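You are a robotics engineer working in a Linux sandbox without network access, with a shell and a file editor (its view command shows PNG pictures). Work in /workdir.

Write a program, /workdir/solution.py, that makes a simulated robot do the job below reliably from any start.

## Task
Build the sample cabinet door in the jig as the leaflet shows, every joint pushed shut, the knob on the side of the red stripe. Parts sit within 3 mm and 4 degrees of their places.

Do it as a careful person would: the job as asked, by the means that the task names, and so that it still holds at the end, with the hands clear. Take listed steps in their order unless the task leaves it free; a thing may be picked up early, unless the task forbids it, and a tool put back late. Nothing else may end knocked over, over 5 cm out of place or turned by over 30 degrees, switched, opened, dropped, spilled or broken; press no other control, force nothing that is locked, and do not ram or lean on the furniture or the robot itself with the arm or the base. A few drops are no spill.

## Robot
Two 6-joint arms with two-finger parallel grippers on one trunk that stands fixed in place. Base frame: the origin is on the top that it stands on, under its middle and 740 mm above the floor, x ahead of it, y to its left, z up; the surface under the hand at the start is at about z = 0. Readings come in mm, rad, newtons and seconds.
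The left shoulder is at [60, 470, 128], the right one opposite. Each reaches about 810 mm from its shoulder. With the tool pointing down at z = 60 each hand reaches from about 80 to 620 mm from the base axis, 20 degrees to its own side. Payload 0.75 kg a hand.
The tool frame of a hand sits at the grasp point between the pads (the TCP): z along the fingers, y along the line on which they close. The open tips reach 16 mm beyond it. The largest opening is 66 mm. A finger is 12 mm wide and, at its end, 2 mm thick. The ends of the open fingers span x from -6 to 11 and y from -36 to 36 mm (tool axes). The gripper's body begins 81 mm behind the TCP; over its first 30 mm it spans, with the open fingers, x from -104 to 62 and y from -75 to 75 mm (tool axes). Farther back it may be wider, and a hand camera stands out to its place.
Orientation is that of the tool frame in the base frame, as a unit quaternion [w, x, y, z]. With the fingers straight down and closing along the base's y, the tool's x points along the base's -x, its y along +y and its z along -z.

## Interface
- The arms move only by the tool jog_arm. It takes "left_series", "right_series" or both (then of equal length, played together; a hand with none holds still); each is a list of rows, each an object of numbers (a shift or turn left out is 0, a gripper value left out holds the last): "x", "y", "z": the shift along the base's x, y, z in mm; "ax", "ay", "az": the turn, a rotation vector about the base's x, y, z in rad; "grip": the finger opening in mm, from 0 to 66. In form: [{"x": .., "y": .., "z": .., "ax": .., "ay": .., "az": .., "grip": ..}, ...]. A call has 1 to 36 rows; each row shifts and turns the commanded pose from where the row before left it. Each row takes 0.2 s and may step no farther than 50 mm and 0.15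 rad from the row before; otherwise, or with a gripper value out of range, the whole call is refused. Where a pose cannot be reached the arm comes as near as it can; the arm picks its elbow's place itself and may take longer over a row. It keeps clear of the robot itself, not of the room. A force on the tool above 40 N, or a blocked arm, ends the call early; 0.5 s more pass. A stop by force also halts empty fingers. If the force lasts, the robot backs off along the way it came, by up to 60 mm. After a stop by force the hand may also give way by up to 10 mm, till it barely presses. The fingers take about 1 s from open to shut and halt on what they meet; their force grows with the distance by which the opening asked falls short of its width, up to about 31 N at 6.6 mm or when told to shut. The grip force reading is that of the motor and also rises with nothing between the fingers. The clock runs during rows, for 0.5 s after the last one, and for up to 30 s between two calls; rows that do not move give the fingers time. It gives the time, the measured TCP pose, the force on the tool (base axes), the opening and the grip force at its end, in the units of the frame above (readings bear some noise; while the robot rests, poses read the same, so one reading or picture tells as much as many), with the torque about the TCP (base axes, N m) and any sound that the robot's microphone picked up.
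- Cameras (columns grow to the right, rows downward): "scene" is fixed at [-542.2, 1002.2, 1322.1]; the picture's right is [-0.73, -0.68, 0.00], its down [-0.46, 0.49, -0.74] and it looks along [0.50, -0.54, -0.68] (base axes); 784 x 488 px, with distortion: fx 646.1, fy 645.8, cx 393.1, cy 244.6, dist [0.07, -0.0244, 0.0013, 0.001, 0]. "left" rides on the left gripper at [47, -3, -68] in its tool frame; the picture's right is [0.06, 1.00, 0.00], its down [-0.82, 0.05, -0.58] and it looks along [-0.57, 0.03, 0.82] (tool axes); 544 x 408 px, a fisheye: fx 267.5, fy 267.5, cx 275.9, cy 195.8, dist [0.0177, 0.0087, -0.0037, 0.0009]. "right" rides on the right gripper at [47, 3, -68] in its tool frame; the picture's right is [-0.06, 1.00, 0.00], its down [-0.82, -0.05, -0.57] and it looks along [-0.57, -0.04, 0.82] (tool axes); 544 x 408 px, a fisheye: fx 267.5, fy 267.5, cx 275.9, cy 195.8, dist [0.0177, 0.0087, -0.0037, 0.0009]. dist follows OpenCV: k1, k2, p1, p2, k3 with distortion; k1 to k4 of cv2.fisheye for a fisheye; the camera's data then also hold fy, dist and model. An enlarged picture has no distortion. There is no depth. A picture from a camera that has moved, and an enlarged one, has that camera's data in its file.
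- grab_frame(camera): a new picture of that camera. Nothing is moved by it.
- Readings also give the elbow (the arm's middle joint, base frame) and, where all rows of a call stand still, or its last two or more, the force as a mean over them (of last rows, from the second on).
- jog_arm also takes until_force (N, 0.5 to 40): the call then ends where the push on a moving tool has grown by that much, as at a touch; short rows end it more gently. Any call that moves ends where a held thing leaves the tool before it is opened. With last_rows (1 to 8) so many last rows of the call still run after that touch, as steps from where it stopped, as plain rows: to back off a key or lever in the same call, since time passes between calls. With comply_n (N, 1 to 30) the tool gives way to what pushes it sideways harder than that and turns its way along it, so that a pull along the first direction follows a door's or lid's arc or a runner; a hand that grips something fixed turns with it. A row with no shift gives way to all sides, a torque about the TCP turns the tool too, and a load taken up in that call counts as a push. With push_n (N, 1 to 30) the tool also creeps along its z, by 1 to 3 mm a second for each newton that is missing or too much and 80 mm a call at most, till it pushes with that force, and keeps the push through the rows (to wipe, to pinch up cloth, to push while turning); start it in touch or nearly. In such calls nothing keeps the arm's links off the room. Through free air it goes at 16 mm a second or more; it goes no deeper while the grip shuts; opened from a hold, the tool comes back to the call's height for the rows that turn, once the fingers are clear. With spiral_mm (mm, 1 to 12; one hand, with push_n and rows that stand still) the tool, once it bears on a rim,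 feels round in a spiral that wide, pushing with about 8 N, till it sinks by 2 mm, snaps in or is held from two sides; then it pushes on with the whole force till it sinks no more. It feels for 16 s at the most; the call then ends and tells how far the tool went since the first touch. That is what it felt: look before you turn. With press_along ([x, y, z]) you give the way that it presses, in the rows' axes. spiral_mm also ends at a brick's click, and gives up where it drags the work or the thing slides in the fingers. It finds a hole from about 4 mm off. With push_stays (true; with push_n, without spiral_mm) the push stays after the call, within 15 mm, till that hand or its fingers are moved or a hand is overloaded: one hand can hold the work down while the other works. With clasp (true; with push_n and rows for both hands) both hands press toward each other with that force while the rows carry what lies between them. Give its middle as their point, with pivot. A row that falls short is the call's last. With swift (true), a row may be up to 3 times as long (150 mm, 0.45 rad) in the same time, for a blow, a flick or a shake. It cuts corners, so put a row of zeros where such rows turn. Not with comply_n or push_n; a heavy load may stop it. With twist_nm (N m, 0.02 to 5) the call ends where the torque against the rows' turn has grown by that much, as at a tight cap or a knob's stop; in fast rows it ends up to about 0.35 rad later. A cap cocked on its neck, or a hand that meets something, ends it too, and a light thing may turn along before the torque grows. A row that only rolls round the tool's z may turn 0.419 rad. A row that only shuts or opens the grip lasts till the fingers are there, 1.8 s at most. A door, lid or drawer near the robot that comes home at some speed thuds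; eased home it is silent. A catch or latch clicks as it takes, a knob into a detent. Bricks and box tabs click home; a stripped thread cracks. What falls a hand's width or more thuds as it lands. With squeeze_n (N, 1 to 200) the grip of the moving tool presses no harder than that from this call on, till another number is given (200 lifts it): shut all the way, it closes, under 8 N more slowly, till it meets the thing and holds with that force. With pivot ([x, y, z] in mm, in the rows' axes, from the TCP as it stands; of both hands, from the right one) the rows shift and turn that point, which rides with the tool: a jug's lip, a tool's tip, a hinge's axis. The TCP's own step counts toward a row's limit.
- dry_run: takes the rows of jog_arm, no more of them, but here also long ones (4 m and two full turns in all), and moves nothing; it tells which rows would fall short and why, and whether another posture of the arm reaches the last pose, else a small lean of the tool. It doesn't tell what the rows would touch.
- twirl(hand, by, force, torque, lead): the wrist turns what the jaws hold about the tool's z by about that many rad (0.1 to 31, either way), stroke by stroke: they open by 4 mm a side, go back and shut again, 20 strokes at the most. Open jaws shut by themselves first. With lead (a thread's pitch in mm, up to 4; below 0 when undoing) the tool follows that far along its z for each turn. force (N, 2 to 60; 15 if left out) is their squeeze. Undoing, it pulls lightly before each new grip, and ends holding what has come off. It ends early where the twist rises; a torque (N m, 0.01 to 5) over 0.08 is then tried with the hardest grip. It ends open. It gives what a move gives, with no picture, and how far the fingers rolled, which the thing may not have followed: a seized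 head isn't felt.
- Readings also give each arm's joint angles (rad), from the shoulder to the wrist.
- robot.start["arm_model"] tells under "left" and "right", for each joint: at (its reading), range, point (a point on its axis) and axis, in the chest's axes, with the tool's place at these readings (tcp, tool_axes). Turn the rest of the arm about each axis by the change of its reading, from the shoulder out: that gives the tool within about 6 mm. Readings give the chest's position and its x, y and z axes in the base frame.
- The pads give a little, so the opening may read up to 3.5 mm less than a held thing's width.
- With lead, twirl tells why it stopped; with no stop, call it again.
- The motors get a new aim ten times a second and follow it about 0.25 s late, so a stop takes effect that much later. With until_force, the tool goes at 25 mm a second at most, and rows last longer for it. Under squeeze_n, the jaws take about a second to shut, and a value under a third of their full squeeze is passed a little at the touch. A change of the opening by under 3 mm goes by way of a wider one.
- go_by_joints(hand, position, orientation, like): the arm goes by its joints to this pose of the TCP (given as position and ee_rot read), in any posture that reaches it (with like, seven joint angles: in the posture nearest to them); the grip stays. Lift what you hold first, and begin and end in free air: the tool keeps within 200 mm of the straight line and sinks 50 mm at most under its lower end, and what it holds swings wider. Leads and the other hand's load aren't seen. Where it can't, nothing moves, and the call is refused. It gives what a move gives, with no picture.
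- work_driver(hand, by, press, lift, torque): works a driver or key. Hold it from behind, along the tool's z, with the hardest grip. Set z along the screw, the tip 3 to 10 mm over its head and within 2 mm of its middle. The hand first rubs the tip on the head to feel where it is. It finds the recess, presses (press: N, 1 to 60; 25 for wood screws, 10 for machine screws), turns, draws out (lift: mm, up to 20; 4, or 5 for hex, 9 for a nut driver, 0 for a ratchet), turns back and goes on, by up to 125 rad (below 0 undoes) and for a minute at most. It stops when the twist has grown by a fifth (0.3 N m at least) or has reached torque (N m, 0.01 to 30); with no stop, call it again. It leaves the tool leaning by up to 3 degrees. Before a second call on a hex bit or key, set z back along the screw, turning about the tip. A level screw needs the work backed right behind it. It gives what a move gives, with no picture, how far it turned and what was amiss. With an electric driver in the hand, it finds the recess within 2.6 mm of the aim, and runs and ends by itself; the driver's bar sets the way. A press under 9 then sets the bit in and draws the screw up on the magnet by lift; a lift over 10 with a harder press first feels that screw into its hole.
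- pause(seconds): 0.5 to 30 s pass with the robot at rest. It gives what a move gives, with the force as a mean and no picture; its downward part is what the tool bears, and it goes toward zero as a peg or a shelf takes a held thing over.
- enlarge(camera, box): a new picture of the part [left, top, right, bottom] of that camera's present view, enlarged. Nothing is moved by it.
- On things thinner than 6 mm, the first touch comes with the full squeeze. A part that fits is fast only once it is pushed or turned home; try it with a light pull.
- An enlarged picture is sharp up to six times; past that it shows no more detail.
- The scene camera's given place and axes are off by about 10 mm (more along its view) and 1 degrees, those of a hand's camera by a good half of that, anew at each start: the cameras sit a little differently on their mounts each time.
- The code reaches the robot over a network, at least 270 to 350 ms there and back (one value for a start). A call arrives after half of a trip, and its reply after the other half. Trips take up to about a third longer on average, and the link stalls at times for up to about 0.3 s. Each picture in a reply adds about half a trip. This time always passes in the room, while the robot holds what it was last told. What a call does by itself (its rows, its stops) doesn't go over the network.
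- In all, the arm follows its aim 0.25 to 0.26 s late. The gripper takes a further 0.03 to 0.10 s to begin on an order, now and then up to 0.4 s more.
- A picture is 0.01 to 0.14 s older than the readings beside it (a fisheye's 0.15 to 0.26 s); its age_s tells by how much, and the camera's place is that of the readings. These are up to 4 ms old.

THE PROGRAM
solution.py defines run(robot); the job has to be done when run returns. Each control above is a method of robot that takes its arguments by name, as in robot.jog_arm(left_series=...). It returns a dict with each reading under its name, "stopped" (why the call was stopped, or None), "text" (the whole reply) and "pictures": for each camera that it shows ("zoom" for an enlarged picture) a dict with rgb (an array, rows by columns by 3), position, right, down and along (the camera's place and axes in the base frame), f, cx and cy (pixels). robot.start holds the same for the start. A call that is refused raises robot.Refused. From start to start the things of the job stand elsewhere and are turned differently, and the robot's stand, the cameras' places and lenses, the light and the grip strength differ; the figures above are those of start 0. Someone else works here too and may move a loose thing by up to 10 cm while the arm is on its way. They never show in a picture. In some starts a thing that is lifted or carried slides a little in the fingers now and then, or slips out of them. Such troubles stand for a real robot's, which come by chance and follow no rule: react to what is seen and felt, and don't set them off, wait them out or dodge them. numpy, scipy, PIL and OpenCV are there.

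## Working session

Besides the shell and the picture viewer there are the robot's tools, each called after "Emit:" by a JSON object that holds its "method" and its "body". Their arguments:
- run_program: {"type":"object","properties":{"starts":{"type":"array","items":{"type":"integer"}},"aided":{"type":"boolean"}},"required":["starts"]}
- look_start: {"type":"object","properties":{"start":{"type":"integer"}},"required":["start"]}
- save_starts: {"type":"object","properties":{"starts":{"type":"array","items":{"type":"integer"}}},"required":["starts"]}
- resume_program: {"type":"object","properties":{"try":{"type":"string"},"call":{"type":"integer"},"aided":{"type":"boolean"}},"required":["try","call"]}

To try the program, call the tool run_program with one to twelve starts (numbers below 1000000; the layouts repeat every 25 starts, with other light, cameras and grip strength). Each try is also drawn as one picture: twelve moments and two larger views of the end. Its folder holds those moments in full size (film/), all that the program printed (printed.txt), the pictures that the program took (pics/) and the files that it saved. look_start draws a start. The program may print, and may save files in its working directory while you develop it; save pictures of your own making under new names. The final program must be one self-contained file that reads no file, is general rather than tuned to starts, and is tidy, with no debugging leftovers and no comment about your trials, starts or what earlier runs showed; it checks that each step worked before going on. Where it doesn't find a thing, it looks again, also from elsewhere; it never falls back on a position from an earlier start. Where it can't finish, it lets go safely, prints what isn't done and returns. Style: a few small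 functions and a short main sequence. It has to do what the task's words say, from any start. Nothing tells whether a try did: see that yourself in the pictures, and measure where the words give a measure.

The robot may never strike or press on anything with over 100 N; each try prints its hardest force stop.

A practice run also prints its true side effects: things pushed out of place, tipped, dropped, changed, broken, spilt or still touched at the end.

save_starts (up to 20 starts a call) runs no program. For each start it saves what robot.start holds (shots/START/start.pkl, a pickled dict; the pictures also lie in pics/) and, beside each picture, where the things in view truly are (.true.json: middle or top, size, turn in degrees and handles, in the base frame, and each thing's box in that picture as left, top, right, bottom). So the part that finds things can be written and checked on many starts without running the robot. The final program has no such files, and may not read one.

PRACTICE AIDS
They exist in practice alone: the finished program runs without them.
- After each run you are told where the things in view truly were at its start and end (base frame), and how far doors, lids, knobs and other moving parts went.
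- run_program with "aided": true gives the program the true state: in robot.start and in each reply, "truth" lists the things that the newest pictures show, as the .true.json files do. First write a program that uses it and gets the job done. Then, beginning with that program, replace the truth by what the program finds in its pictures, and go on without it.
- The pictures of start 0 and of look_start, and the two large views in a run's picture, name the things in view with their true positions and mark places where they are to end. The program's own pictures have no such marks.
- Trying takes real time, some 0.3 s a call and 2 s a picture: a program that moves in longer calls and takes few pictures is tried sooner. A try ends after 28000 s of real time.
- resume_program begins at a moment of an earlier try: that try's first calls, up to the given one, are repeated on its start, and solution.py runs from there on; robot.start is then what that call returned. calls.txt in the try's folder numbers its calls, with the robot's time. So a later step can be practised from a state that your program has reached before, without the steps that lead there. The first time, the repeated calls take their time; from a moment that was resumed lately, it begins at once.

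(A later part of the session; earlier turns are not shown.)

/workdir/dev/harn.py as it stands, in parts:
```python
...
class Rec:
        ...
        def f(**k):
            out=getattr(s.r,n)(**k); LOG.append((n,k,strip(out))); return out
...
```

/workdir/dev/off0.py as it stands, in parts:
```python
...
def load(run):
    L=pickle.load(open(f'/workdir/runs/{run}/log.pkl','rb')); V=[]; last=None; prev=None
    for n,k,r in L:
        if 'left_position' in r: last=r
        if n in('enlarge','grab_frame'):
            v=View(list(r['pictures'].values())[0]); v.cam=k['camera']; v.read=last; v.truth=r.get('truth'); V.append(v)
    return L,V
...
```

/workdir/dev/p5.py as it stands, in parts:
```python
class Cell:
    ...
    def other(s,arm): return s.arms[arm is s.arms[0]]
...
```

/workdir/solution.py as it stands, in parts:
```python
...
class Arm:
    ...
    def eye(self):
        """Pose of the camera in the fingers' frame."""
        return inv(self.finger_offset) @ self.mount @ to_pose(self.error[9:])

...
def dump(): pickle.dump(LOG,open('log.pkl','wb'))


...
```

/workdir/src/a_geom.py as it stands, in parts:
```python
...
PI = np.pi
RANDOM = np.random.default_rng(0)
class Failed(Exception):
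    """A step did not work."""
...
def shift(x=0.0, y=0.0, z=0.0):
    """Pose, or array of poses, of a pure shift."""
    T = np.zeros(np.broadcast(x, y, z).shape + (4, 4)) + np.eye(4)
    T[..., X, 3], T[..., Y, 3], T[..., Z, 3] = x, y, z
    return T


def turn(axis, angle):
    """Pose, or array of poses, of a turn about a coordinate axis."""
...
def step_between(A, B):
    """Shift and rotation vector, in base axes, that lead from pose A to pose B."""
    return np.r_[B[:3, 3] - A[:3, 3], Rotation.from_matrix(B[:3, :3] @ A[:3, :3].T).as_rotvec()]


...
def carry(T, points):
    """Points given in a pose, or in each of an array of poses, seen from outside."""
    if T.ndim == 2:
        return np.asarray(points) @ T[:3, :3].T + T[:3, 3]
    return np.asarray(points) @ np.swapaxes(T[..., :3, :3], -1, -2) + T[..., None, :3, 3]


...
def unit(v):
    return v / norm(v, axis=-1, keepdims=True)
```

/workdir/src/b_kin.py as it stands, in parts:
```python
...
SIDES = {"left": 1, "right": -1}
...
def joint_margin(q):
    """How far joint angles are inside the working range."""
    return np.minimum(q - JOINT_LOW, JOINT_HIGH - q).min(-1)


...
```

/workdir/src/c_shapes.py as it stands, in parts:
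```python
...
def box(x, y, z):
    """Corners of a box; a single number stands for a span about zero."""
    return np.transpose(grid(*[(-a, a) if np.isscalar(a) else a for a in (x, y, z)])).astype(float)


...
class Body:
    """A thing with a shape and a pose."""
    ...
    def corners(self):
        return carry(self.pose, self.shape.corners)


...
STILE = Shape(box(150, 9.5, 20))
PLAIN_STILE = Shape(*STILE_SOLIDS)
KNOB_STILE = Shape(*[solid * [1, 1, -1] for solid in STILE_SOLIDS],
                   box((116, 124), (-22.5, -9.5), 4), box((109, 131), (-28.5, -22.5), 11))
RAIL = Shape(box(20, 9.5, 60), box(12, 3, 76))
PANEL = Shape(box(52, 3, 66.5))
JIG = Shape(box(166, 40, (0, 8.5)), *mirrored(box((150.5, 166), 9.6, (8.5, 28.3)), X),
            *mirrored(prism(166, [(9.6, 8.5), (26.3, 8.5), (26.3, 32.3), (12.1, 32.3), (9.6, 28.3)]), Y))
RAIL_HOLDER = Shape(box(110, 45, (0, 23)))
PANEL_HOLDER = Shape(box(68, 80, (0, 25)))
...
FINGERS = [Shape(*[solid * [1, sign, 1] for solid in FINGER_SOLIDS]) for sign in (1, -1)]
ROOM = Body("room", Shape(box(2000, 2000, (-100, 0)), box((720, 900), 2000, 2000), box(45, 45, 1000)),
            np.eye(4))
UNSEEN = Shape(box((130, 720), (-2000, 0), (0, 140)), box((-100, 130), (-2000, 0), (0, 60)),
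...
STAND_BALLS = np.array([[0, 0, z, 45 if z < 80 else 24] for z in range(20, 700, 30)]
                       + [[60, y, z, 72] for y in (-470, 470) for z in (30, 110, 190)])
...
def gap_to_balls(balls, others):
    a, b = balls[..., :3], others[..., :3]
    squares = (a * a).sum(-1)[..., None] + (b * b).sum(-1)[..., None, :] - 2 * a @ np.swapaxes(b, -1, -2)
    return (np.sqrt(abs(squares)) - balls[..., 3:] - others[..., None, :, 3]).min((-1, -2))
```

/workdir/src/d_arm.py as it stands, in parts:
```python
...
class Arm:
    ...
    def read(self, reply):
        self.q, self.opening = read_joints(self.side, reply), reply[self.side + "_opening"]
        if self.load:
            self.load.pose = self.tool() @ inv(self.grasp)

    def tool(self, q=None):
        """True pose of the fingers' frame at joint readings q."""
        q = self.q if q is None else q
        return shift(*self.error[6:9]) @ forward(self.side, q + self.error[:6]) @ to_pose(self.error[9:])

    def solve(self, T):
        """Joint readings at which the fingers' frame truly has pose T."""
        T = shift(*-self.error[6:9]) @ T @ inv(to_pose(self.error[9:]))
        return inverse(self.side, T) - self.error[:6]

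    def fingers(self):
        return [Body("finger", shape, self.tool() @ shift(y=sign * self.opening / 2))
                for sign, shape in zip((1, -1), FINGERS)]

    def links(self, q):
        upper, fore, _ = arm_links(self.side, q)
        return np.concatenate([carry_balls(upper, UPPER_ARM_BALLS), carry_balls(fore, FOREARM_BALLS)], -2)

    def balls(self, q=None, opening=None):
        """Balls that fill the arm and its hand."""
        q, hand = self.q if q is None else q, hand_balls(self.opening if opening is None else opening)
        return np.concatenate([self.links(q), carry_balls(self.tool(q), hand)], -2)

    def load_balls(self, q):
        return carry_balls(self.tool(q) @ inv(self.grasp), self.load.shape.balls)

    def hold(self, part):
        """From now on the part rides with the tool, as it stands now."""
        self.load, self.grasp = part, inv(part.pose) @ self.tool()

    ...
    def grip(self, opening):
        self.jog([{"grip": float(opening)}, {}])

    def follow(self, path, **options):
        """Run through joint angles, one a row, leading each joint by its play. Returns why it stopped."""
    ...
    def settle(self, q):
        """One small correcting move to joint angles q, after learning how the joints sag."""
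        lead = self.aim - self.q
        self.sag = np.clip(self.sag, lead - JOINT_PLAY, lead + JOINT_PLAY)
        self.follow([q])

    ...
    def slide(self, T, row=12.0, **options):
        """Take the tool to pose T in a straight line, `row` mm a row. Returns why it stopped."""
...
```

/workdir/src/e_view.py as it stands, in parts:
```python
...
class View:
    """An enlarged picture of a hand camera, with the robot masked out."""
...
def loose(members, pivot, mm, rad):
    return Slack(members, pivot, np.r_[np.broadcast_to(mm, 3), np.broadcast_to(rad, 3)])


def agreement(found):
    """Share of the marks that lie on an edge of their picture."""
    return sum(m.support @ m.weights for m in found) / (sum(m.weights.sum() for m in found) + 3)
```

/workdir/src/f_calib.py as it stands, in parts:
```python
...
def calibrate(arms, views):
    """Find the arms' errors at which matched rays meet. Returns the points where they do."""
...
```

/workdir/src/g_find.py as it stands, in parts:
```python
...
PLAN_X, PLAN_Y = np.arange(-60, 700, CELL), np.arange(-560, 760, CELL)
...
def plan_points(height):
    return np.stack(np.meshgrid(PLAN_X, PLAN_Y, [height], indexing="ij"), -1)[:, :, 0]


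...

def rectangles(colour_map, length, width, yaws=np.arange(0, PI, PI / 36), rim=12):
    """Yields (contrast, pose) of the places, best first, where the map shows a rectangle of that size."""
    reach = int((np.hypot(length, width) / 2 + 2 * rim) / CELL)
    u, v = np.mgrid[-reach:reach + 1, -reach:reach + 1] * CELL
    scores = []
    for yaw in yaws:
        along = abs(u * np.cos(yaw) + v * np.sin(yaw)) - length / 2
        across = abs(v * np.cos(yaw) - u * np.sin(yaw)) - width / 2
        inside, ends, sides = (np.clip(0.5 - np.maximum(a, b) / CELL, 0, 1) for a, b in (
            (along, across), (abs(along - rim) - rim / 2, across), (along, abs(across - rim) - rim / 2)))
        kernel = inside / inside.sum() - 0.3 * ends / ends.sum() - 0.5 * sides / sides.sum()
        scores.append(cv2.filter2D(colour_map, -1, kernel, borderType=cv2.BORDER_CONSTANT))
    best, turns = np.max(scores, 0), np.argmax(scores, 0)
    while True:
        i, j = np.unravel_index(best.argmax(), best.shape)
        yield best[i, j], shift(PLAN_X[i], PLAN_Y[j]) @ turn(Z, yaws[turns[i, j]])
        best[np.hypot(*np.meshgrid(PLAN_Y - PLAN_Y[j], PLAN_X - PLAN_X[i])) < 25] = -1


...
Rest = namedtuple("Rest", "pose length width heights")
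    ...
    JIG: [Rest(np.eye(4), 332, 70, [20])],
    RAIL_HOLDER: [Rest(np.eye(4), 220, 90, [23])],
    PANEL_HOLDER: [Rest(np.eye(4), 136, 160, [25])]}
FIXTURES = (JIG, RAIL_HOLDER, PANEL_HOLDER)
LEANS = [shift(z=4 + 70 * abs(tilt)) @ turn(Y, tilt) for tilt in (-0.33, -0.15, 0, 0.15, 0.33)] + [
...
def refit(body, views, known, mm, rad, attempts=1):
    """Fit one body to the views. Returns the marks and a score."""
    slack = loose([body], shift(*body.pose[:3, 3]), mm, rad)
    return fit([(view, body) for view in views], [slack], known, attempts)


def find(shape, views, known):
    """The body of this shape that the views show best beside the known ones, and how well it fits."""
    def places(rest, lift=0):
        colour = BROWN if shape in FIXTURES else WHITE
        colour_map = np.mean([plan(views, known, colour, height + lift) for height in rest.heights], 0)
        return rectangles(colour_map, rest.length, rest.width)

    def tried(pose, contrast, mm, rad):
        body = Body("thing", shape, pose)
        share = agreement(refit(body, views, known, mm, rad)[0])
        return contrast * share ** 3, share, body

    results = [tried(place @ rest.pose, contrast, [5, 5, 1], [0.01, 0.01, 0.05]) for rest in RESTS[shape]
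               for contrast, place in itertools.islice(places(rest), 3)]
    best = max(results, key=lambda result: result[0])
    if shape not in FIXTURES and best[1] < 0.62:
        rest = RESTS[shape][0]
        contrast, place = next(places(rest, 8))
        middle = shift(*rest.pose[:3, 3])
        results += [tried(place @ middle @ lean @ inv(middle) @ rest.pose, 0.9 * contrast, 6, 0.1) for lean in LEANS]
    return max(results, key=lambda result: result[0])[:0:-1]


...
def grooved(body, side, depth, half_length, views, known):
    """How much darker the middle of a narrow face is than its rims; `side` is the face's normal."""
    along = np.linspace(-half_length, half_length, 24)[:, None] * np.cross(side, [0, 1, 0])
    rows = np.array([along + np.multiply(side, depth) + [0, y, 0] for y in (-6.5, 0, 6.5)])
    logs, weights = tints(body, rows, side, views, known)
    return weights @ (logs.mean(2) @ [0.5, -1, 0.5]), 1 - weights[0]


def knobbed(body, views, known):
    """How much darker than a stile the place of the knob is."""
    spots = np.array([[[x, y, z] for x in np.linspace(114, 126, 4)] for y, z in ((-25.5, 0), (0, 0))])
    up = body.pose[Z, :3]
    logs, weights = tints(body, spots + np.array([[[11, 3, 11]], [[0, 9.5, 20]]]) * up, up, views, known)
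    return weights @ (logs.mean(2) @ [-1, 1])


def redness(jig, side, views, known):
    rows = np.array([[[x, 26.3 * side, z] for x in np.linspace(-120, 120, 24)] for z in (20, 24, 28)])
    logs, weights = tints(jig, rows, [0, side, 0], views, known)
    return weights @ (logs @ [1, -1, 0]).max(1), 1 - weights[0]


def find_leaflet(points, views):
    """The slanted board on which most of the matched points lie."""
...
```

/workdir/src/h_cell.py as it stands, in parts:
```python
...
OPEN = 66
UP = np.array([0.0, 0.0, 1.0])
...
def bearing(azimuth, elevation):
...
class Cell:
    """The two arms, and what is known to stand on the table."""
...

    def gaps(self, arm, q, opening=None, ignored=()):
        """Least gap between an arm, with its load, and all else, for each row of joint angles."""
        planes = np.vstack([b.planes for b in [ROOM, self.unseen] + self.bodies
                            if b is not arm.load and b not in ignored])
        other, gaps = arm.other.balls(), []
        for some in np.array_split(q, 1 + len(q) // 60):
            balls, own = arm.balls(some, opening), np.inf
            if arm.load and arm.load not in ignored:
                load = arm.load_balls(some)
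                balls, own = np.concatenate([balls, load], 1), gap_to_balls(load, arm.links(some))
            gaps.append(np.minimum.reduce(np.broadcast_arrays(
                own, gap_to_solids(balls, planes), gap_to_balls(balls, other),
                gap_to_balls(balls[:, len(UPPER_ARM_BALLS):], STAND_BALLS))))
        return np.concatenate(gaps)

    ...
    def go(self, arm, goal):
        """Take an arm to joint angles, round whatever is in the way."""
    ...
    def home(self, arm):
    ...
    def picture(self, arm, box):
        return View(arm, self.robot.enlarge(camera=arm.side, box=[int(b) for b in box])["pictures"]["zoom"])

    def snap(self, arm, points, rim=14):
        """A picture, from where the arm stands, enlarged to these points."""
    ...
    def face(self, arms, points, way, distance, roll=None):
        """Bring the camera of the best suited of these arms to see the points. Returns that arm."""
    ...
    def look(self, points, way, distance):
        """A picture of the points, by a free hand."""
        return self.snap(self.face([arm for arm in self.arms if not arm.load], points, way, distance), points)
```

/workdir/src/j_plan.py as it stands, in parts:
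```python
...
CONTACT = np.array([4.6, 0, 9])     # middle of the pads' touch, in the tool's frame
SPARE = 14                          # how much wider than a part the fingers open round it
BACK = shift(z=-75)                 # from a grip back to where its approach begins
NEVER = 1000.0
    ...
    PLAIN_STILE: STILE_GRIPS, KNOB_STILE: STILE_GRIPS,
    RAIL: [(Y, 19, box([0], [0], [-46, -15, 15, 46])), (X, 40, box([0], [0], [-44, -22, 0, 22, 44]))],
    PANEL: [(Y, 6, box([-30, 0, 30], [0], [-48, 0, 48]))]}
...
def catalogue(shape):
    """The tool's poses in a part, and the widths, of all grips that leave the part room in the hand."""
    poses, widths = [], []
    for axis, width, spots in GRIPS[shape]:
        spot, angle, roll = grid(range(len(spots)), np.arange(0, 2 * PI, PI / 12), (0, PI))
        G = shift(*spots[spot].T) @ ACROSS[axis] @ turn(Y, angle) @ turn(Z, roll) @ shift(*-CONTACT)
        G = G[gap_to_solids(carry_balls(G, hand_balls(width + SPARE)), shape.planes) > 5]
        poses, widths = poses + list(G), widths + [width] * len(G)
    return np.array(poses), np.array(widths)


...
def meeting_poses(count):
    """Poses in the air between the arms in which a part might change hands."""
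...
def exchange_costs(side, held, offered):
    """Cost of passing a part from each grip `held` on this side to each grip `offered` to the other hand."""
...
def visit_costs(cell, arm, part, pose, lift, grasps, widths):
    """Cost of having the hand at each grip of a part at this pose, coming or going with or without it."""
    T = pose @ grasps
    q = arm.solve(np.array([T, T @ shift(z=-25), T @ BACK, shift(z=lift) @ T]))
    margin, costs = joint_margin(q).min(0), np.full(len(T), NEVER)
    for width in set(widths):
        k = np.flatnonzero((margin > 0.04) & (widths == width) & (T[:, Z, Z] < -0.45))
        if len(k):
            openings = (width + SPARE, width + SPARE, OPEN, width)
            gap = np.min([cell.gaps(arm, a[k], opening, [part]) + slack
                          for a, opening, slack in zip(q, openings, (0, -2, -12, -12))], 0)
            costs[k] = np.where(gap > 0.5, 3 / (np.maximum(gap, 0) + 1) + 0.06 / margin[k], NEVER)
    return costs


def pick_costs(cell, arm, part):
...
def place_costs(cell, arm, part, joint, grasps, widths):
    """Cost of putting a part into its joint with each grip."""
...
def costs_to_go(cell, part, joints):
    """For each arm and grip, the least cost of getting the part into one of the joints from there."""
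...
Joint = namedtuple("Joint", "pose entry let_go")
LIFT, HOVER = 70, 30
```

View /workdir/tmp/v.png

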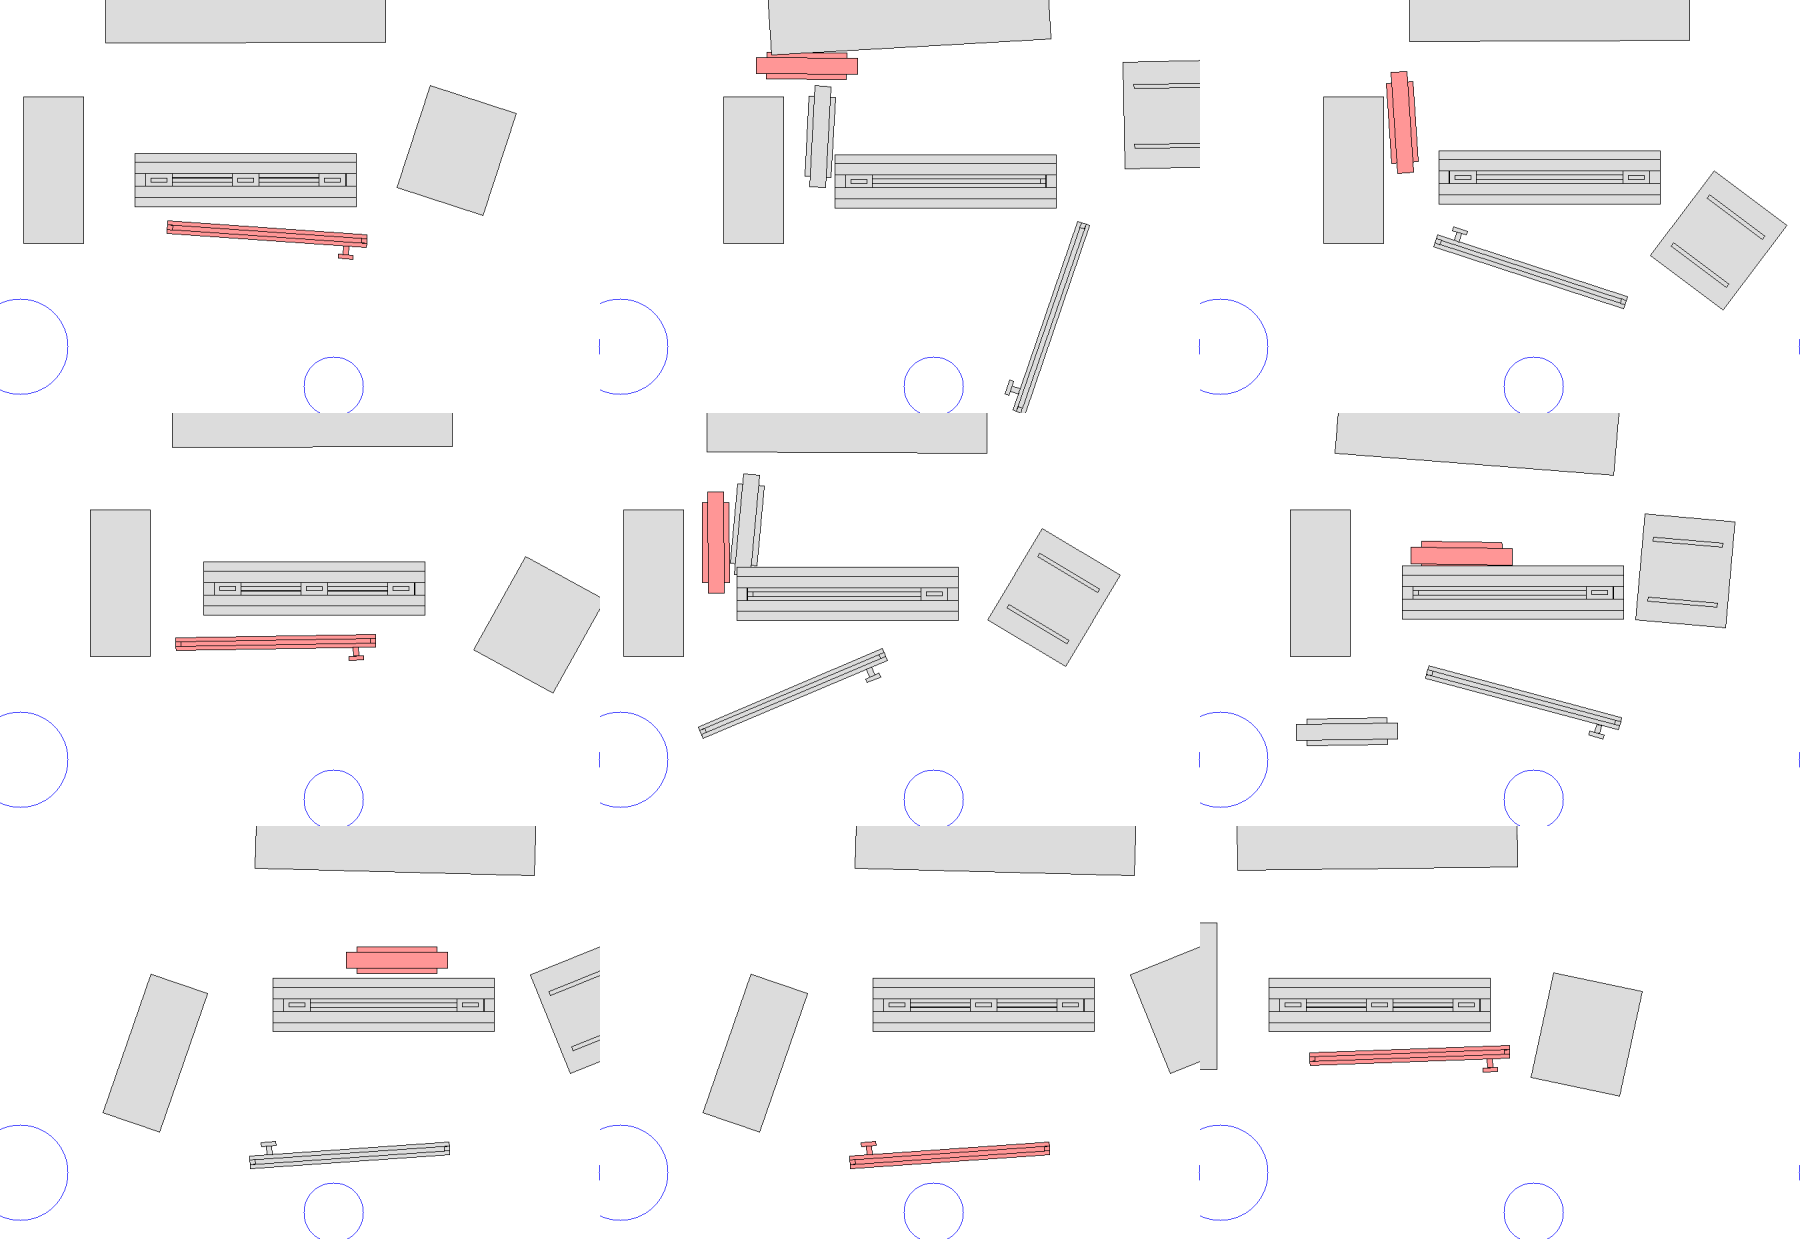

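```bash
cd /workdir && python3 - <<'EOF'
s=open('/workdir/src/c_shapes.py').read()
s=s.replace('''box((720, 900), 2000, 2000), box(45, 45, 1000)),
            np.eye(4))''','''box((720, 900), 2000, 2000)), np.eye(4))''')
open('/workdir/src/c_shapes.py','w').write(s)
s=open('/workdir/src/j_plan.py').read()
s=s.replace("SPARE = 14 ","SPARE = 10 ")
s=s.replace("(X, 40, box([0], [0], [-44, -22, 0, 22, 44]))],","(X, 40, box([0], [0], [-50, -25, 0, 25, 50])),\n           (X, 24, box([0], [0], 70))],")
open('/workdir/src/j_plan.py','w').write(s)
s=open('/workdir/src/d_arm.py').read()
s+='''
    def reach(self, T, within=0.6, row=12.0):
        """Slide to pose T and correct till the pads are that near to it."""
        stopped = self.slide(T, row)
        if stopped:
            raise Failed("the %s hand was stopped: %s" % (self.side, stopped))
        for _ in range(4):
            miss = step_between(self.tool(), T)
            if norm(miss * [1, 1, 0.4, 80, 80, 80]) < within:
                break
            self.settle(self.solve(T))
'''
open('/workdir/src/d_arm.py','w').write(s)
EOF
(python3 tmp/t18.py 0 2 > tmp/o1 & python3 tmp/t18.py 1 2 > tmp/o2; wait; sort tmp/o1 tmp/o2 | grep -E "NONE|24/|24>" )
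cat > src/i_survey.py <<'EOF'


# ---------------------------------------------------------------- getting to know the table

# Where each camera looks first: x, y, azimuth and elevation in degrees, distance, roll of the wrist.
SURVEY = {
    "left": [(310, 40, 100, 60, 420, 1.5), (310, 60, 160, 60, 380, -1.3), (310, 60, 50, 60, 380, 0),
             (450, 200, 150, 70, 400, 2.5), (450, 480, 170, 70, 400, 0), (220, 560, 0, 80, 380, -2.5),
             (100, 230, 30, 75, 380, -1), (130, 50, 60, 70, 400, 0.5)],
    "right": [(310, 20, -100, 60, 420, -1.5), (310, 0, -150, 60, 380, 1.3), (310, 0, -60, 60, 380, 0),
              (430, -150, -150, 70, 400, -2.5), (330, -330, 180, 70, 400, 0), (330, -300, 90, 72, 420, -1),
              (280, -370, -60, 72, 400, 1), (150, -150, -45, 70, 400, 2.5)]}
WIDE, FINGER_BOX = (95, 0, 455, 360), (130, 40, 420, 330)
FLIPS = [np.eye(4), turn(Z, PI), turn(X, PI), turn(Y, PI)]
REAL = 0.47     # least agreement of a body that is really there


def find_eye(cell, arm):
    """Measure how the camera sits behind the fingers."""
    views, pairs = [], []
    for opening in (20, OPEN):
        arm.grip(opening)
        views.append(cell.picture(arm, FINGER_BOX))
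        views[-1].pose, views[-1].free = arm.eye, views[-1].bare
        pairs += [(views[-1], Body("finger", f.shape, inv(arm.tool()) @ f.pose)) for f in arm.fingers()]
    fit(pairs, [loose(views, arm.eye, 7, 0.008)], attempts=8)
    arm.eye = views[0].pose


def survey(cell):
    """Look over the table with both hands and calibrate the arms. Returns the views."""
    views = []
    for arm in cell.arms:
        cell.home(arm)
    for arm in cell.arms:
        for k, (x, y, azimuth, elevation, distance, roll) in enumerate(SURVEY[arm.side]):
            cell.face([arm], np.array([[x, y, 20.0]]), bearing(*np.radians([azimuth, elevation])), distance, roll)
            if k == 0:
                find_eye(cell, arm)
            views.append(cell.picture(arm, WIDE))
        cell.home(arm)
    cell.bodies.append(find_leaflet(calibrate(cell.arms, views), views))
    return views


def search(cell, name, shape, views, near=(310, 100), radius=800):
    """Find one more body in the views, adding looks from elsewhere till it shows clearly."""
    for attempt in range(6):
        body, share = find(shape, views, cell.bodies, near, radius)
        if share > REAL:
            body.name = name
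            cell.bodies.append(body)
            return body
        spot = body.pose[:3, 3] if attempt % 2 == 0 else [*near + RANDOM.normal(0, radius / 4, 2), 20]
        for azimuth in RANDOM.uniform(0, PI) + np.array([0, 2.2]):
            views.append(cell.picture(cell.face(cell.free(), np.array([spot]), bearing(azimuth, 1.2), 340), WIDE))
    raise Failed("the %s is not to be seen" % name)


def level(cell, views):
    """Set the height of the arms so that the things found stand on z = 0."""
    sunk = np.median([body.corners[:, Z].min() for body in cell.bodies])
    for arm in cell.arms:
        arm.error[8] -= sunk
    for thing in views + cell.bodies[1:]:
        thing.pose = shift(z=-sunk) @ thing.pose


def side_look(cell, body, points, side, rise):
    """A close picture of some points of a body, from a side given in its axes."""
    way = body.pose[:3, :3] @ side
    view = cell.look(carry(body.pose, points), unit(way + rise * UP), 220)
    fit([(view, body)], [loose([view], body.pose, 2, 0.008)], cell.bodies)
    return view


def face_stripe(cell, jig, views):
    """Turn the jig's frame so that the red stripe is on its -y side."""
    for side in (1, -1, 1, -1):
        if abs(redness(jig, 1, views, cell.bodies) - redness(jig, -1, views, cell.bodies)) > 0.25:
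            break
        views = views + [side_look(cell, jig, box(90, [26.3 * side], [26]), [0, side, 0], RANDOM.uniform(0.8, 1.6))]
    jig.pose = jig.pose @ FLIPS[int(redness(jig, 1, views, cell.bodies) > redness(jig, -1, views, cell.bodies))]


def orient_stile(cell, stile):
    """Tell which stile this is and how it lies."""
    views = [side_look(cell, stile, box((105 * end, 150 * end), 30, 20), [end, 0, 0], 6) for end in (1, -1)]
    pose, knobs, grooves = stile.pose, [], []
    for flip in FLIPS:
        stile.pose = pose @ flip
        knobs.append(knobbed(stile, views, cell.bodies))
        grooves.append(grooved(stile, UP, 20, 135, views, cell.bodies) - grooved(stile, -UP, 20, 135, views, cell.bodies))
    print("stile", np.round(knobs, 2), np.round(grooves, 2))
    if max(grooves) > 0.5 and pose[Z, Z] * (1 if np.argmax(grooves) < 2 else -1) > 0:
        stile.name, stile.shape, stile.pose = "plain stile", PLAIN_STILE, pose @ FLIPS[np.argmax(grooves)]
    else:
        stile.name, stile.shape, stile.pose = "knob stile", KNOB_STILE, pose @ FLIPS[np.argmax(knobs)]


def groove_signs(cell, rail):
    """How clearly each narrow face of a rail, +x and -x, shows a groove."""
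    sides = [np.array([sign, 0.0, 0.0]) for sign in (1, -1)]
    views = [side_look(cell, rail, box([20 * side[X]], 9.5, 60), side, 0.8) for side in sides
             if rail.pose[Z, :3] @ side > -0.7]
    return [grooved(rail, side, 20, 50, views, cell.bodies) for side in sides]


def name_rails(cell, rails):
    """Tell the middle rail from the end rails, and turn the end rails' frames so that the groove is on +x."""
    signs = np.array([groove_signs(cell, rail) for rail in rails])
    print("rails", signs.round(2).tolist())
    for k, (rail, (plus, minus)) in enumerate(zip(rails, signs)):
        rail.name = "middle rail" if k == signs.min(1).argmax() else "end rail"
        rail.pose = rail.pose @ FLIPS[int(minus > plus)]


def take_stock(cell):
    """Find everything on the table. Returns the jig and the parts."""
    views = survey(cell)
    jig = search(cell, "jig", JIG, views)
    stiles = [search(cell, "stile", STILE, views) for _ in range(2)]
    rails = [search(cell, "rail", RAIL, views) for _ in range(3)]
    level(cell, views)
    x, y = jig.pose[:2, 3]
    panels = [search(cell, "panel", PANEL, views, (x, y - 290), 220) for _ in range(2)]
    search(cell, "rail holder", RAIL_HOLDER, views, (x, y + 290), 160)
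    feet = np.mean([carry(panel.pose, [0, 0, -66.5])[:2] for panel in panels], 0)
    yaw = np.arctan2(panels[0].pose[Y, X], panels[0].pose[X, X])
    cell.bodies.append(Body("panel holder", PANEL_HOLDER, shift(*feet) @ turn(Z, yaw)))
    cell.unseen.pose = shift(y=y - 470)
    face_stripe(cell, jig, views)
    for stile in stiles:
        orient_stile(cell, stile)
    name_rails(cell, rails)
    return jig, stiles + rails + panels
EOF
python3 - <<'EOF'
s=open('/workdir/src/g_find.py').read()
s=s.replace("def rectangles(colour_map, length, width, yaws=np.arange(0, PI, PI / 36), rim=12):","def rectangles(colour_map, length, width, near, radius, rim=12):")
s=s.replace("    scores = []\n    for yaw","    yaws, scores = np.arange(0, PI, PI / 36), []\n    for yaw")
s=s.replace('''    while True:
        i, j =''','''    spots = plan_points(0)[..., :2]
    best[norm(spots - near, axis=2) > radius] = -1
    while True:
        i, j =''')
s=s.replace("best[np.hypot(*np.meshgrid(PLAN_Y - PLAN_Y[j], PLAN_X - PLAN_X[i])) < 25] = -1","best[norm(spots - spots[i, j], axis=2) < 25] = -1")
s=s.replace("def find(shape, views, known):","def find(shape, views, known, near, radius):").replace("rectangles(colour_map, rest.length, rest.width)","rectangles(colour_map, rest.length, rest.width, near, radius)")
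s=s.replace("@ [0.5, -1, 0.5]), 1 - weights[0]","@ [0.5, -1, 0.5])").replace(".max(1), 1 - weights[0]",".max(1)")
s=s.replace("    RAIL_HOLDER: [Rest(np.eye(4), 220, 90, [23])],\n    PANEL_HOLDER: [Rest(np.eye(4), 136, 160, [25])]}","    RAIL_HOLDER: [Rest(np.eye(4), 220, 90, [23])]}").replace("(JIG, RAIL_HOLDER, PANEL_HOLDER)","(JIG, RAIL_HOLDER)")
open('/workdir/src/g_find.py','w').write(s)
s=open('/workdir/src/h_cell.py').read()
s=s.replace('''    def gaps(self''','''    def free(self):
        return [arm for arm in self.arms if not arm.load]

    def gaps(self''').replace("self.face([arm for arm in self.arms if not arm.load], points","self.face(self.free(), points")
open('/workdir/src/h_cell.py','w').write(s)
EOF
```

```text
Traceback (most recent call last):
  File "/workdir/tmp/t18.py", line 4, in <module>
    t=time.time(); print(len(catalogue(s)[0]),(exchange_table(s)<NEVER).mean(),time.time()-t)
                                               ~~~~~~~~~~~~~~^^^
  File "/workdir/src/j_plan.py", line 58, in exchange_table
    return exchange_costs("left", catalogue(shape), catalogue(shape))
  File "/workdir/src/j_plan.py", line 52, in exchange_costs
    costs = 2 + np.maximum(0, 20 - gaps) / 8 + 3 / (chances + 1) + norm(lever(offered[0]), axis=1) / 100
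                                                                        ~~~~~^^^^^^^^^^^^
  File "/workdir/src/j_plan.py", line 33, in lever
    return carry(grasps, CONTACT[None])[..., 0, :]
           ~~~~~^^^^^^^^^^^^^^^^^^^^^^^
  File "/workdir/src/a_geom.py", line 69, in carry
    return np.asarray(points) @ np.swapaxes(T[..., :3, :3], -1, -2) + T[..., None, :3, 3]
                                            ~^^^^^^^^^^^^^
IndexError: too many indices for array: array is 1-dimensional, but 2 were indexed
Traceback (most recent call last):
  File "/workdir/tmp/t18.py", line 4, in <module>
    t=time.time(); print(len(catalogue(s)[0]),(exchange_table(s)<NEVER).mean(),time.time()-t)
                                               ~~~~~~~~~~~~~~^^^
  File "/workdir/src/j_plan.py", line 58, in exchange_table
    return exchange_costs("left", catalogue(shape), catalogue(shape))
  File "/workdir/src/j_plan.py", line 52, in exchange_costs
    costs = 2 + np.maximum(0, 20 - gaps) / 8 + 3 / (chances + 1) + norm(lever(offered[0]), axis=1) / 100
                                                                        ~~~~~^^^^^^^^^^^^
  File "/workdir/src/j_plan.py", line 33, in lever
    return carry(grasps, CONTACT[None])[..., 0, :]
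           ~~~~~^^^^^^^^^^^^^^^^^^^^^^^
  File "/workdir/src/a_geom.py", line 69, in carry
    return np.asarray(points) @ np.swapaxes(T[..., :3, :3], -1, -2) + T[..., None, :3, 3]
                                            ~^^^^^^^^^^^^^
IndexError: too many indices for array: array is 1-dimensional, but 2 were indexed
```

```bash
cd /workdir && sed -i 's/shape.planes) > 5\]/shape.planes) > 3.5]/' src/j_plan.py && (python3 tmp/t18.py 0 2 > tmp/o1 & python3 tmp/t18.py 1 2 > tmp/o2; wait; sort tmp/o1 tmp/o2 | grep -E "NONE|24/|24>" )
cat > src/k_skills.py <<'EOF'


# ---------------------------------------------------------------- handling parts

class Lost(Failed):
    """A part is not where it was thought to be."""


def note(*words):
    print(*words)


def sight(cell, arm, part, mm, rad):
    """Measure a part with this arm's camera. Returns how far it was from where it was thought to be."""
    before, view = part.corners, cell.snap(arm, part.corners, 25)
    share = agreement(refit(part, [view], cell.bodies, mm, rad, 3)[0])
    note("  sight", part.name, round(share, 2), round(norm(part.corners - before, axis=1).max(), 1))
    if share < REAL:
        raise Lost("the %s is not where it was" % part.name)
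    if arm.other.load is part:
        arm.other.hold(part)
    return norm(part.corners - before, axis=1).max()


def close_on(cell, arm, part, grasp, width):
    """Approach a part, steering by the hand's camera, and grip it."""
    cell.go(arm, arm.solve(part.pose @ grasp @ BACK))
    sight(cell, arm, part, 3, 0.04)
    arm.grip(width + SPARE)
    arm.reach(part.pose @ grasp @ BACK, 1.5)
    arm.reach(part.pose @ grasp, 1)
    arm.grip(0)
    note("  grip", arm.side, width, arm.opening, step_between(arm.tool(), part.pose @ grasp).round(2))
    if not width - 4.5 < arm.opening < width + 1.5:
        arm.grip(min(width + 2 * SPARE, OPEN))
        arm.slide(arm.tool() @ BACK)
        raise Lost("the fingers did not meet the %s" % part.name)
    arm.load, arm.grasp, arm.width = part, grasp, width


def let_go(arm):
    """Open the hand and draw it back."""
    arm.load = None
    arm.grip(arm.width + SPARE)
    arm.slide(arm.tool() @ BACK, 20)
    arm.grip(OPEN)


def pick(cell, part, joints):
    """Lift a part with the hand and grip that lead most easily to one of the joints."""
    togo = costs_to_go(cell, part, joints)
    costs = {arm: pick_costs(cell, arm, part) + togo[arm] for arm in cell.arms}
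    arm = min(cell.arms, key=lambda arm: costs[arm].min())
    if costs[arm].min() >= NEVER:
        raise Failed("there is no room to grip the %s" % part.name)
    close_on(cell, arm, part, *[a[costs[arm].argmin()] for a in catalogue(part.shape)])
    arm.reach(shift(z=LIFT) @ arm.tool(), 9)
    return arm


def meeting(cell, giver, grasp, width):
    """The best pose of the giver's part for the other hand to take it with this grip, or None."""
    taker, poses = giver.other, meeting_poses(6000)
    q = np.array([arm.solve(poses @ G @ back) for arm, G in ((giver, giver.grasp), (taker, grasp))
                  for back in (np.eye(4), BACK)])
    ease = np.minimum(joint_margin(q).min(0), 0.4)
    travel = abs(q[0] - giver.q).sum(1) + abs(q[3] - taker.q).sum(1)
    for k in np.argsort(0.02 * travel - ease)[:min(60, (ease > 0.1).sum())]:
        gaps = [cell.gaps(giver, q[:2, k]).min(), cell.gaps(taker, q[2:, k], OPEN, [giver.load], True).min(),
                gap_to_balls(giver.links(q[:2, k]), taker.balls(q[2:, k])).min(),
                gap_to_balls(giver.balls(q[:2, k]), taker.links(q[2:, k])).min(),
                gap_to_balls(taker.links(q[2:, k]), giver.load_balls(q[0, k])).min()]
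        if min(gaps) > 25:
            return poses[k]
    return None


def hand_over(cell, giver, togo):
    """Pass the part to the other hand, with the grip that costs least from here on."""
    part, taker = giver.load, giver.other
    grasps, widths = catalogue(part.shape)
    costs = exchange_costs(giver.side, (giver.grasp[None], [giver.width]), (grasps, widths))[0] + togo[taker]
    cell.home(taker)
    for k in np.argsort(costs)[:min(12, (costs < NEVER).sum())]:
        pose = meeting(cell, giver, grasps[k], widths[k])
        if pose is not None:
            cell.go(giver, giver.solve(pose @ giver.grasp))
            close_on(cell, taker, part, grasps[k], widths[k])
            let_go(giver)
            cell.home(giver)
            return taker
    raise Failed("the %s cannot change hands" % part.name)


def bring(cell, part, joints):
    """Get the part into a hand that can put it into one of the joints. Returns that arm and joint."""
    arm = next((arm for arm in cell.arms if arm.load is part), None) or pick(cell, part, joints)
    togo = costs_to_go(cell, part, joints)
    for _ in range(4):
        costs = [place_costs(cell, arm, part, joint, arm.grasp[None], np.array([arm.width]))[0] for joint in joints]
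        passing = exchange_costs(arm.side, (arm.grasp[None], [arm.width]), catalogue(part.shape))[0] + togo[arm.other]
        if min(costs) < min(NEVER, passing.min() + 0.5):
            return arm, joints[np.argmin(costs)]
        arm = hand_over(cell, arm, togo)
    raise Failed("no grip suits the %s" % part.name)


def measure(cell, arm, door, azimuths, mm, rad):
    """Measure the held part against the door, with its own hand's camera and the other's from these sides."""
    part, side = arm.load, SIDES[arm.other.side]
    points = np.vstack([part.corners, part.corners - 50 * UP])
    points = points[points[:, Z] < points[:, Z].min() + 160]
    own = cell.snap(arm, points)
    views = [cell.look(points, bearing(side * azimuth, 0.4), 250) if azimuth else cell.snap(arm.other, points)
             for azimuth in azimuths]
    pivot, before = shift(*points.mean(0)), part.pose
    slacks = [loose([view], pivot, 1.5, 0.005) for view in views]
    slacks += [loose([own, part], pivot, 1.5, 0.005), loose([part], arm.tool(), mm, rad)]
    found, _ = fit([(view, body) for view in views + [own] for body in door + [part]], slacks, cell.bodies)
    share = agreement([marks for marks in found if marks.body is part])
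    note("  measure", round(share, 2), round(agreement(found), 2), (step_between(before, part.pose) * [1, 1, 1, 57, 57, 57]).round(1))
    arm.hold(part)


def insert(cell, arm, joint, door):
    part = arm.load
    cell.go(arm, arm.solve(shift(z=joint.entry + HOVER) @ joint.pose @ arm.grasp))
    measure(cell, arm, door, [1.05], 3, 0.04)
    arm.reach(shift(z=joint.entry + 6) @ joint.pose @ arm.grasp)
    measure(cell, arm, door, [None, 2.6], 1, 0.01)
    arm.reach(shift(z=joint.entry + 3) @ joint.pose @ arm.grasp, 0.4)
    h = joint.entry + 3
    while h > joint.let_go - 14:
        h -= 3 if h < 26 or h > joint.entry - 26 else 15
        T = shift(z=h) @ joint.pose @ arm.grasp
        stopped = arm.follow([arm.solve(T)] * 2)
        r = LOG[-1][2]
        note("   h", h, stopped, (step_between(joint.pose, part.pose) * [1, 1, 1, 57, 57, 57]).round(1), r[arm.side + "_force"],
             ((arm.aim - arm.q) * 1000).round(), r.get("sound") or "")
        if stopped or part.pose[Z, 3] - joint.pose[Z, 3] - h > 12:
            break
    arm.aim = arm.aim
    arm.slide(shift(z=1) @ arm.tool())
    let_go(arm)
    view = cell.snap(arm.other, part.corners)
    pivot = shift(*part.pose[:3, 3])
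    found, _ = fit([(view, body) for body in door + [part]], [loose([view], pivot, 1.5, 0.005), loose([part], pivot, 3, 0.03)], cell.bodies)
    note("  placed", (step_between(joint.pose, part.pose) * [1, 1, 1, 57, 57, 57]).round(1))
    part.pose = joint.pose
    for a in (arm.other, arm):
        cell.home(a)


STEPS_OF_LEAFLET = [
    ("plain stile", [shift(z=28.5) @ flip for flip in FLIPS[:2]], 24, 8),
    *2 * [("end rail", [end @ shift(-130, 0, 108.5) @ flip for end in FLIPS[:2] for flip in FLIPS[::2]], 16, 0)],
    ("middle rail", [shift(z=108.5) @ flip for flip in FLIPS], 16, 0),
    *2 * [("panel", [shift(x, 0, 107) @ flip for x in (-65, 65) for flip in FLIPS], 144, 0)],
    ("knob stile", [shift(z=188.5)], 16, 0)]


def build(robot, count=7):
    cell = Cell(robot)
    jig, parts = take_stock(cell)
    door = [jig]
    for name, poses, entry, free in STEPS_OF_LEAFLET[:count]:
        part = next(part for part in parts if part.name == name and part not in door)
        joints = [Joint(jig.pose @ pose, entry, free) for pose in poses
                  if all(norm((jig.pose @ pose - done.pose)[:3, 3]) > 10 for done in door)]
        note(name, LOG[-1][2]["time_s"], len(LOG))
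        insert(cell, *bring(cell, part, joints), door)
        door.append(part)
EOF
python3 - <<'EOF'
s=open('/workdir/src/h_cell.py').read()
s=s.replace("def gaps(self, arm, q, opening=None, ignored=()):","def gaps(self, arm, q, opening=None, ignored=(), alone=False):")
s=s.replace("other, gaps = arm.other.balls(), []","other, gaps = STAND_BALLS[:1] if alone else arm.other.balls(), []")
open('/workdir/src/h_cell.py','w').write(s)
s=open('/workdir/src/j_plan.py').read()
s=s.replace("cell.gaps(arm, a[k], opening, [part])","cell.gaps(arm, a[k], opening, [part], True)")
open('/workdir/src/j_plan.py','w').write(s)
EOF
cat > dev/harn.py <<'EOF'


import pickle, time, traceback, builtins, resource
cv2.setNumThreads(1)
np.set_printoptions(precision=2, suppress=True, linewidth=200)
LOG, FITS, VIEWS, OUT = [], [], {}, open('out.txt', 'w', buffering=1)
SHAPES = {v: k for k, v in list(globals().items()) if isinstance(v, Shape)}; SHAPES.update({f: 'FINGERS[%d]' % i for i, f in enumerate(FINGERS)})
def print(*a, **k): builtins.print('[%d]' % (len(LOG) - 1), *a, file=OUT)
def strip(r): return dict(r, pictures={k: dict(p, rgb=None) for k, p in (r.get('pictures') or {}).items()})
class Rec:
    def __init__(s, robot): s.r = robot; s.start = robot.start; s.Refused = robot.Refused; LOG.append(('start', {}, strip(robot.start)))
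    def __getattr__(s, n):
        def f(**k):
            out = getattr(s.r, n)(**k); LOG.append((n, k, strip(out)))
            if out.get('stopped'): print('STOP', out['stopped'])
            return out
        return f
_vi, _fit = View.__init__, fit
def vi(s, *a):
    _vi(s, *a); s.n = len(LOG) - 1; VIEWS[s.n] = dict(f=s.f, middle=s.middle, side=s.arm.side, free=cv2.imencode('.png', s.free)[1])
View.__init__ = vi
def fit(pairs, slacks, bodies=(), attempts=2):
    things = list(dict.fromkeys([t for p in pairs for t in p] + list(bodies))); ix = things.index; before = [t.pose for t in things]
    r = _fit(pairs, slacks, bodies, attempts)
    if len(pairs) < 14 or len(slacks) > 1: FITS.append(dict(call=len(LOG) - 1, things=[t.n if isinstance(t, View) else (t.name, SHAPES[t.shape]) for t in things], before=before, after=[t.pose for t in things],
        pairs=[(ix(v), ix(b)) for v, b in pairs], slacks=[([ix(m) for m in s.members if m in things], s.pivot, s.sigma) for s in slacks], attempts=attempts, share=agreement(r[0])))
    return r
def guarded(job, robot):
    try: job(Rec(robot))
    except Exception as e: print(traceback.format_exc()); builtins.print(repr(e)[:100])
    finally:
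        print('END sim', [r['time_s'] for n, k, r in LOG if 'time_s' in r][-1], 'cpu', round(time.process_time()), 'MB', resource.getrusage(0).ru_maxrss // 1024, 'pics', len(VIEWS))
        pickle.dump(LOG, open('log.pkl', 'wb')); pickle.dump((VIEWS, FITS), open('fits.pkl', 'wb'))
EOF
cat > dev/p6.py <<'EOF'
def run(robot): guarded(build, robot)
EOF
cat mk.sh; sed -i 's/LOG\[-1\]\[2\]\["time_s"\], len(LOG)/LOG[-1][2].get("time_s")/' src/k_skills.py; ./mk.sh src/*.py dev/harn.py dev/p6.py; python3 -c "
import pickle; L=pickle.load(open('runs/009_start50/log.pkl','rb')); print(L[1][2].keys()); print(L[7][2].keys())"
```

```text
50 131 1:l19/0 4:r40>l19/0 4:l40>r19/15 4:l40/60 3:r6>l6/15 3:r6>l6/15 NONE(pick) 1
51 -19 1:r19/0 3:r40>l40/0 4:l24>r40/0 3:l40>r19/0 1:r6/15 3:r6>l6/15 1:r19/15 1
55 28 1:l19/0 3:l40>r19/0 3:r40>l19/0 4:l40/45 2:r6/30 3:r6>l6/15 NONE(pick) 1
56 129 1:l19/0 4:l40>r19/15 NONE(pick) 5:l40/60 3:r6>l6/15 3:r6>l6/15 1:l19/0 1
60 30 1:l19/0 3:l19>r40/0 6:r24>l19/0 3:l40/45 2:r6/30 3:r6>l6/15 1:l19/15 1
66 34 1:r19/0 3:l40>r19/0 3:r40>l19/0 4:l40>r19/15 2:r6/30 3:r6>l6/15 NONE(pick) 2
70 -76 1:r19/0 4:l40>r19/0 4:r40>l19/0 NONE(pick) 1:r6/15 2:r6/30 6:r19>l19>r19/15 1
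71 230 1:l19/0 4:l40>r19/30 4:r40>l19/0 5:l40/45 1:l6/15 2:l6/30 NONE(pick) 1
#!/bin/bash
cd /workdir; cat "$@" > solution.py
dict_keys(['stopped', 'text', 'time_s', 'left_position', 'left_ee_rot', 'left_force', 'left_moment', 'left_opening', 'left_finger_force', 'left_joint angles', 'left_elbow', 'right_position', 'right_ee_rot', 'right_force', 'right_moment', 'right_opening', 'right_finger_force', 'right_joint angles', 'right_elbow', "left joints allow a turn about the tool's z of", 'chest position', 'chest axes', 'truth', 'pictures'])
dict_keys(['stopped', 'text', '1.49 times; it has an f, cx and cy of its own', 'truth', 'pictures'])
```

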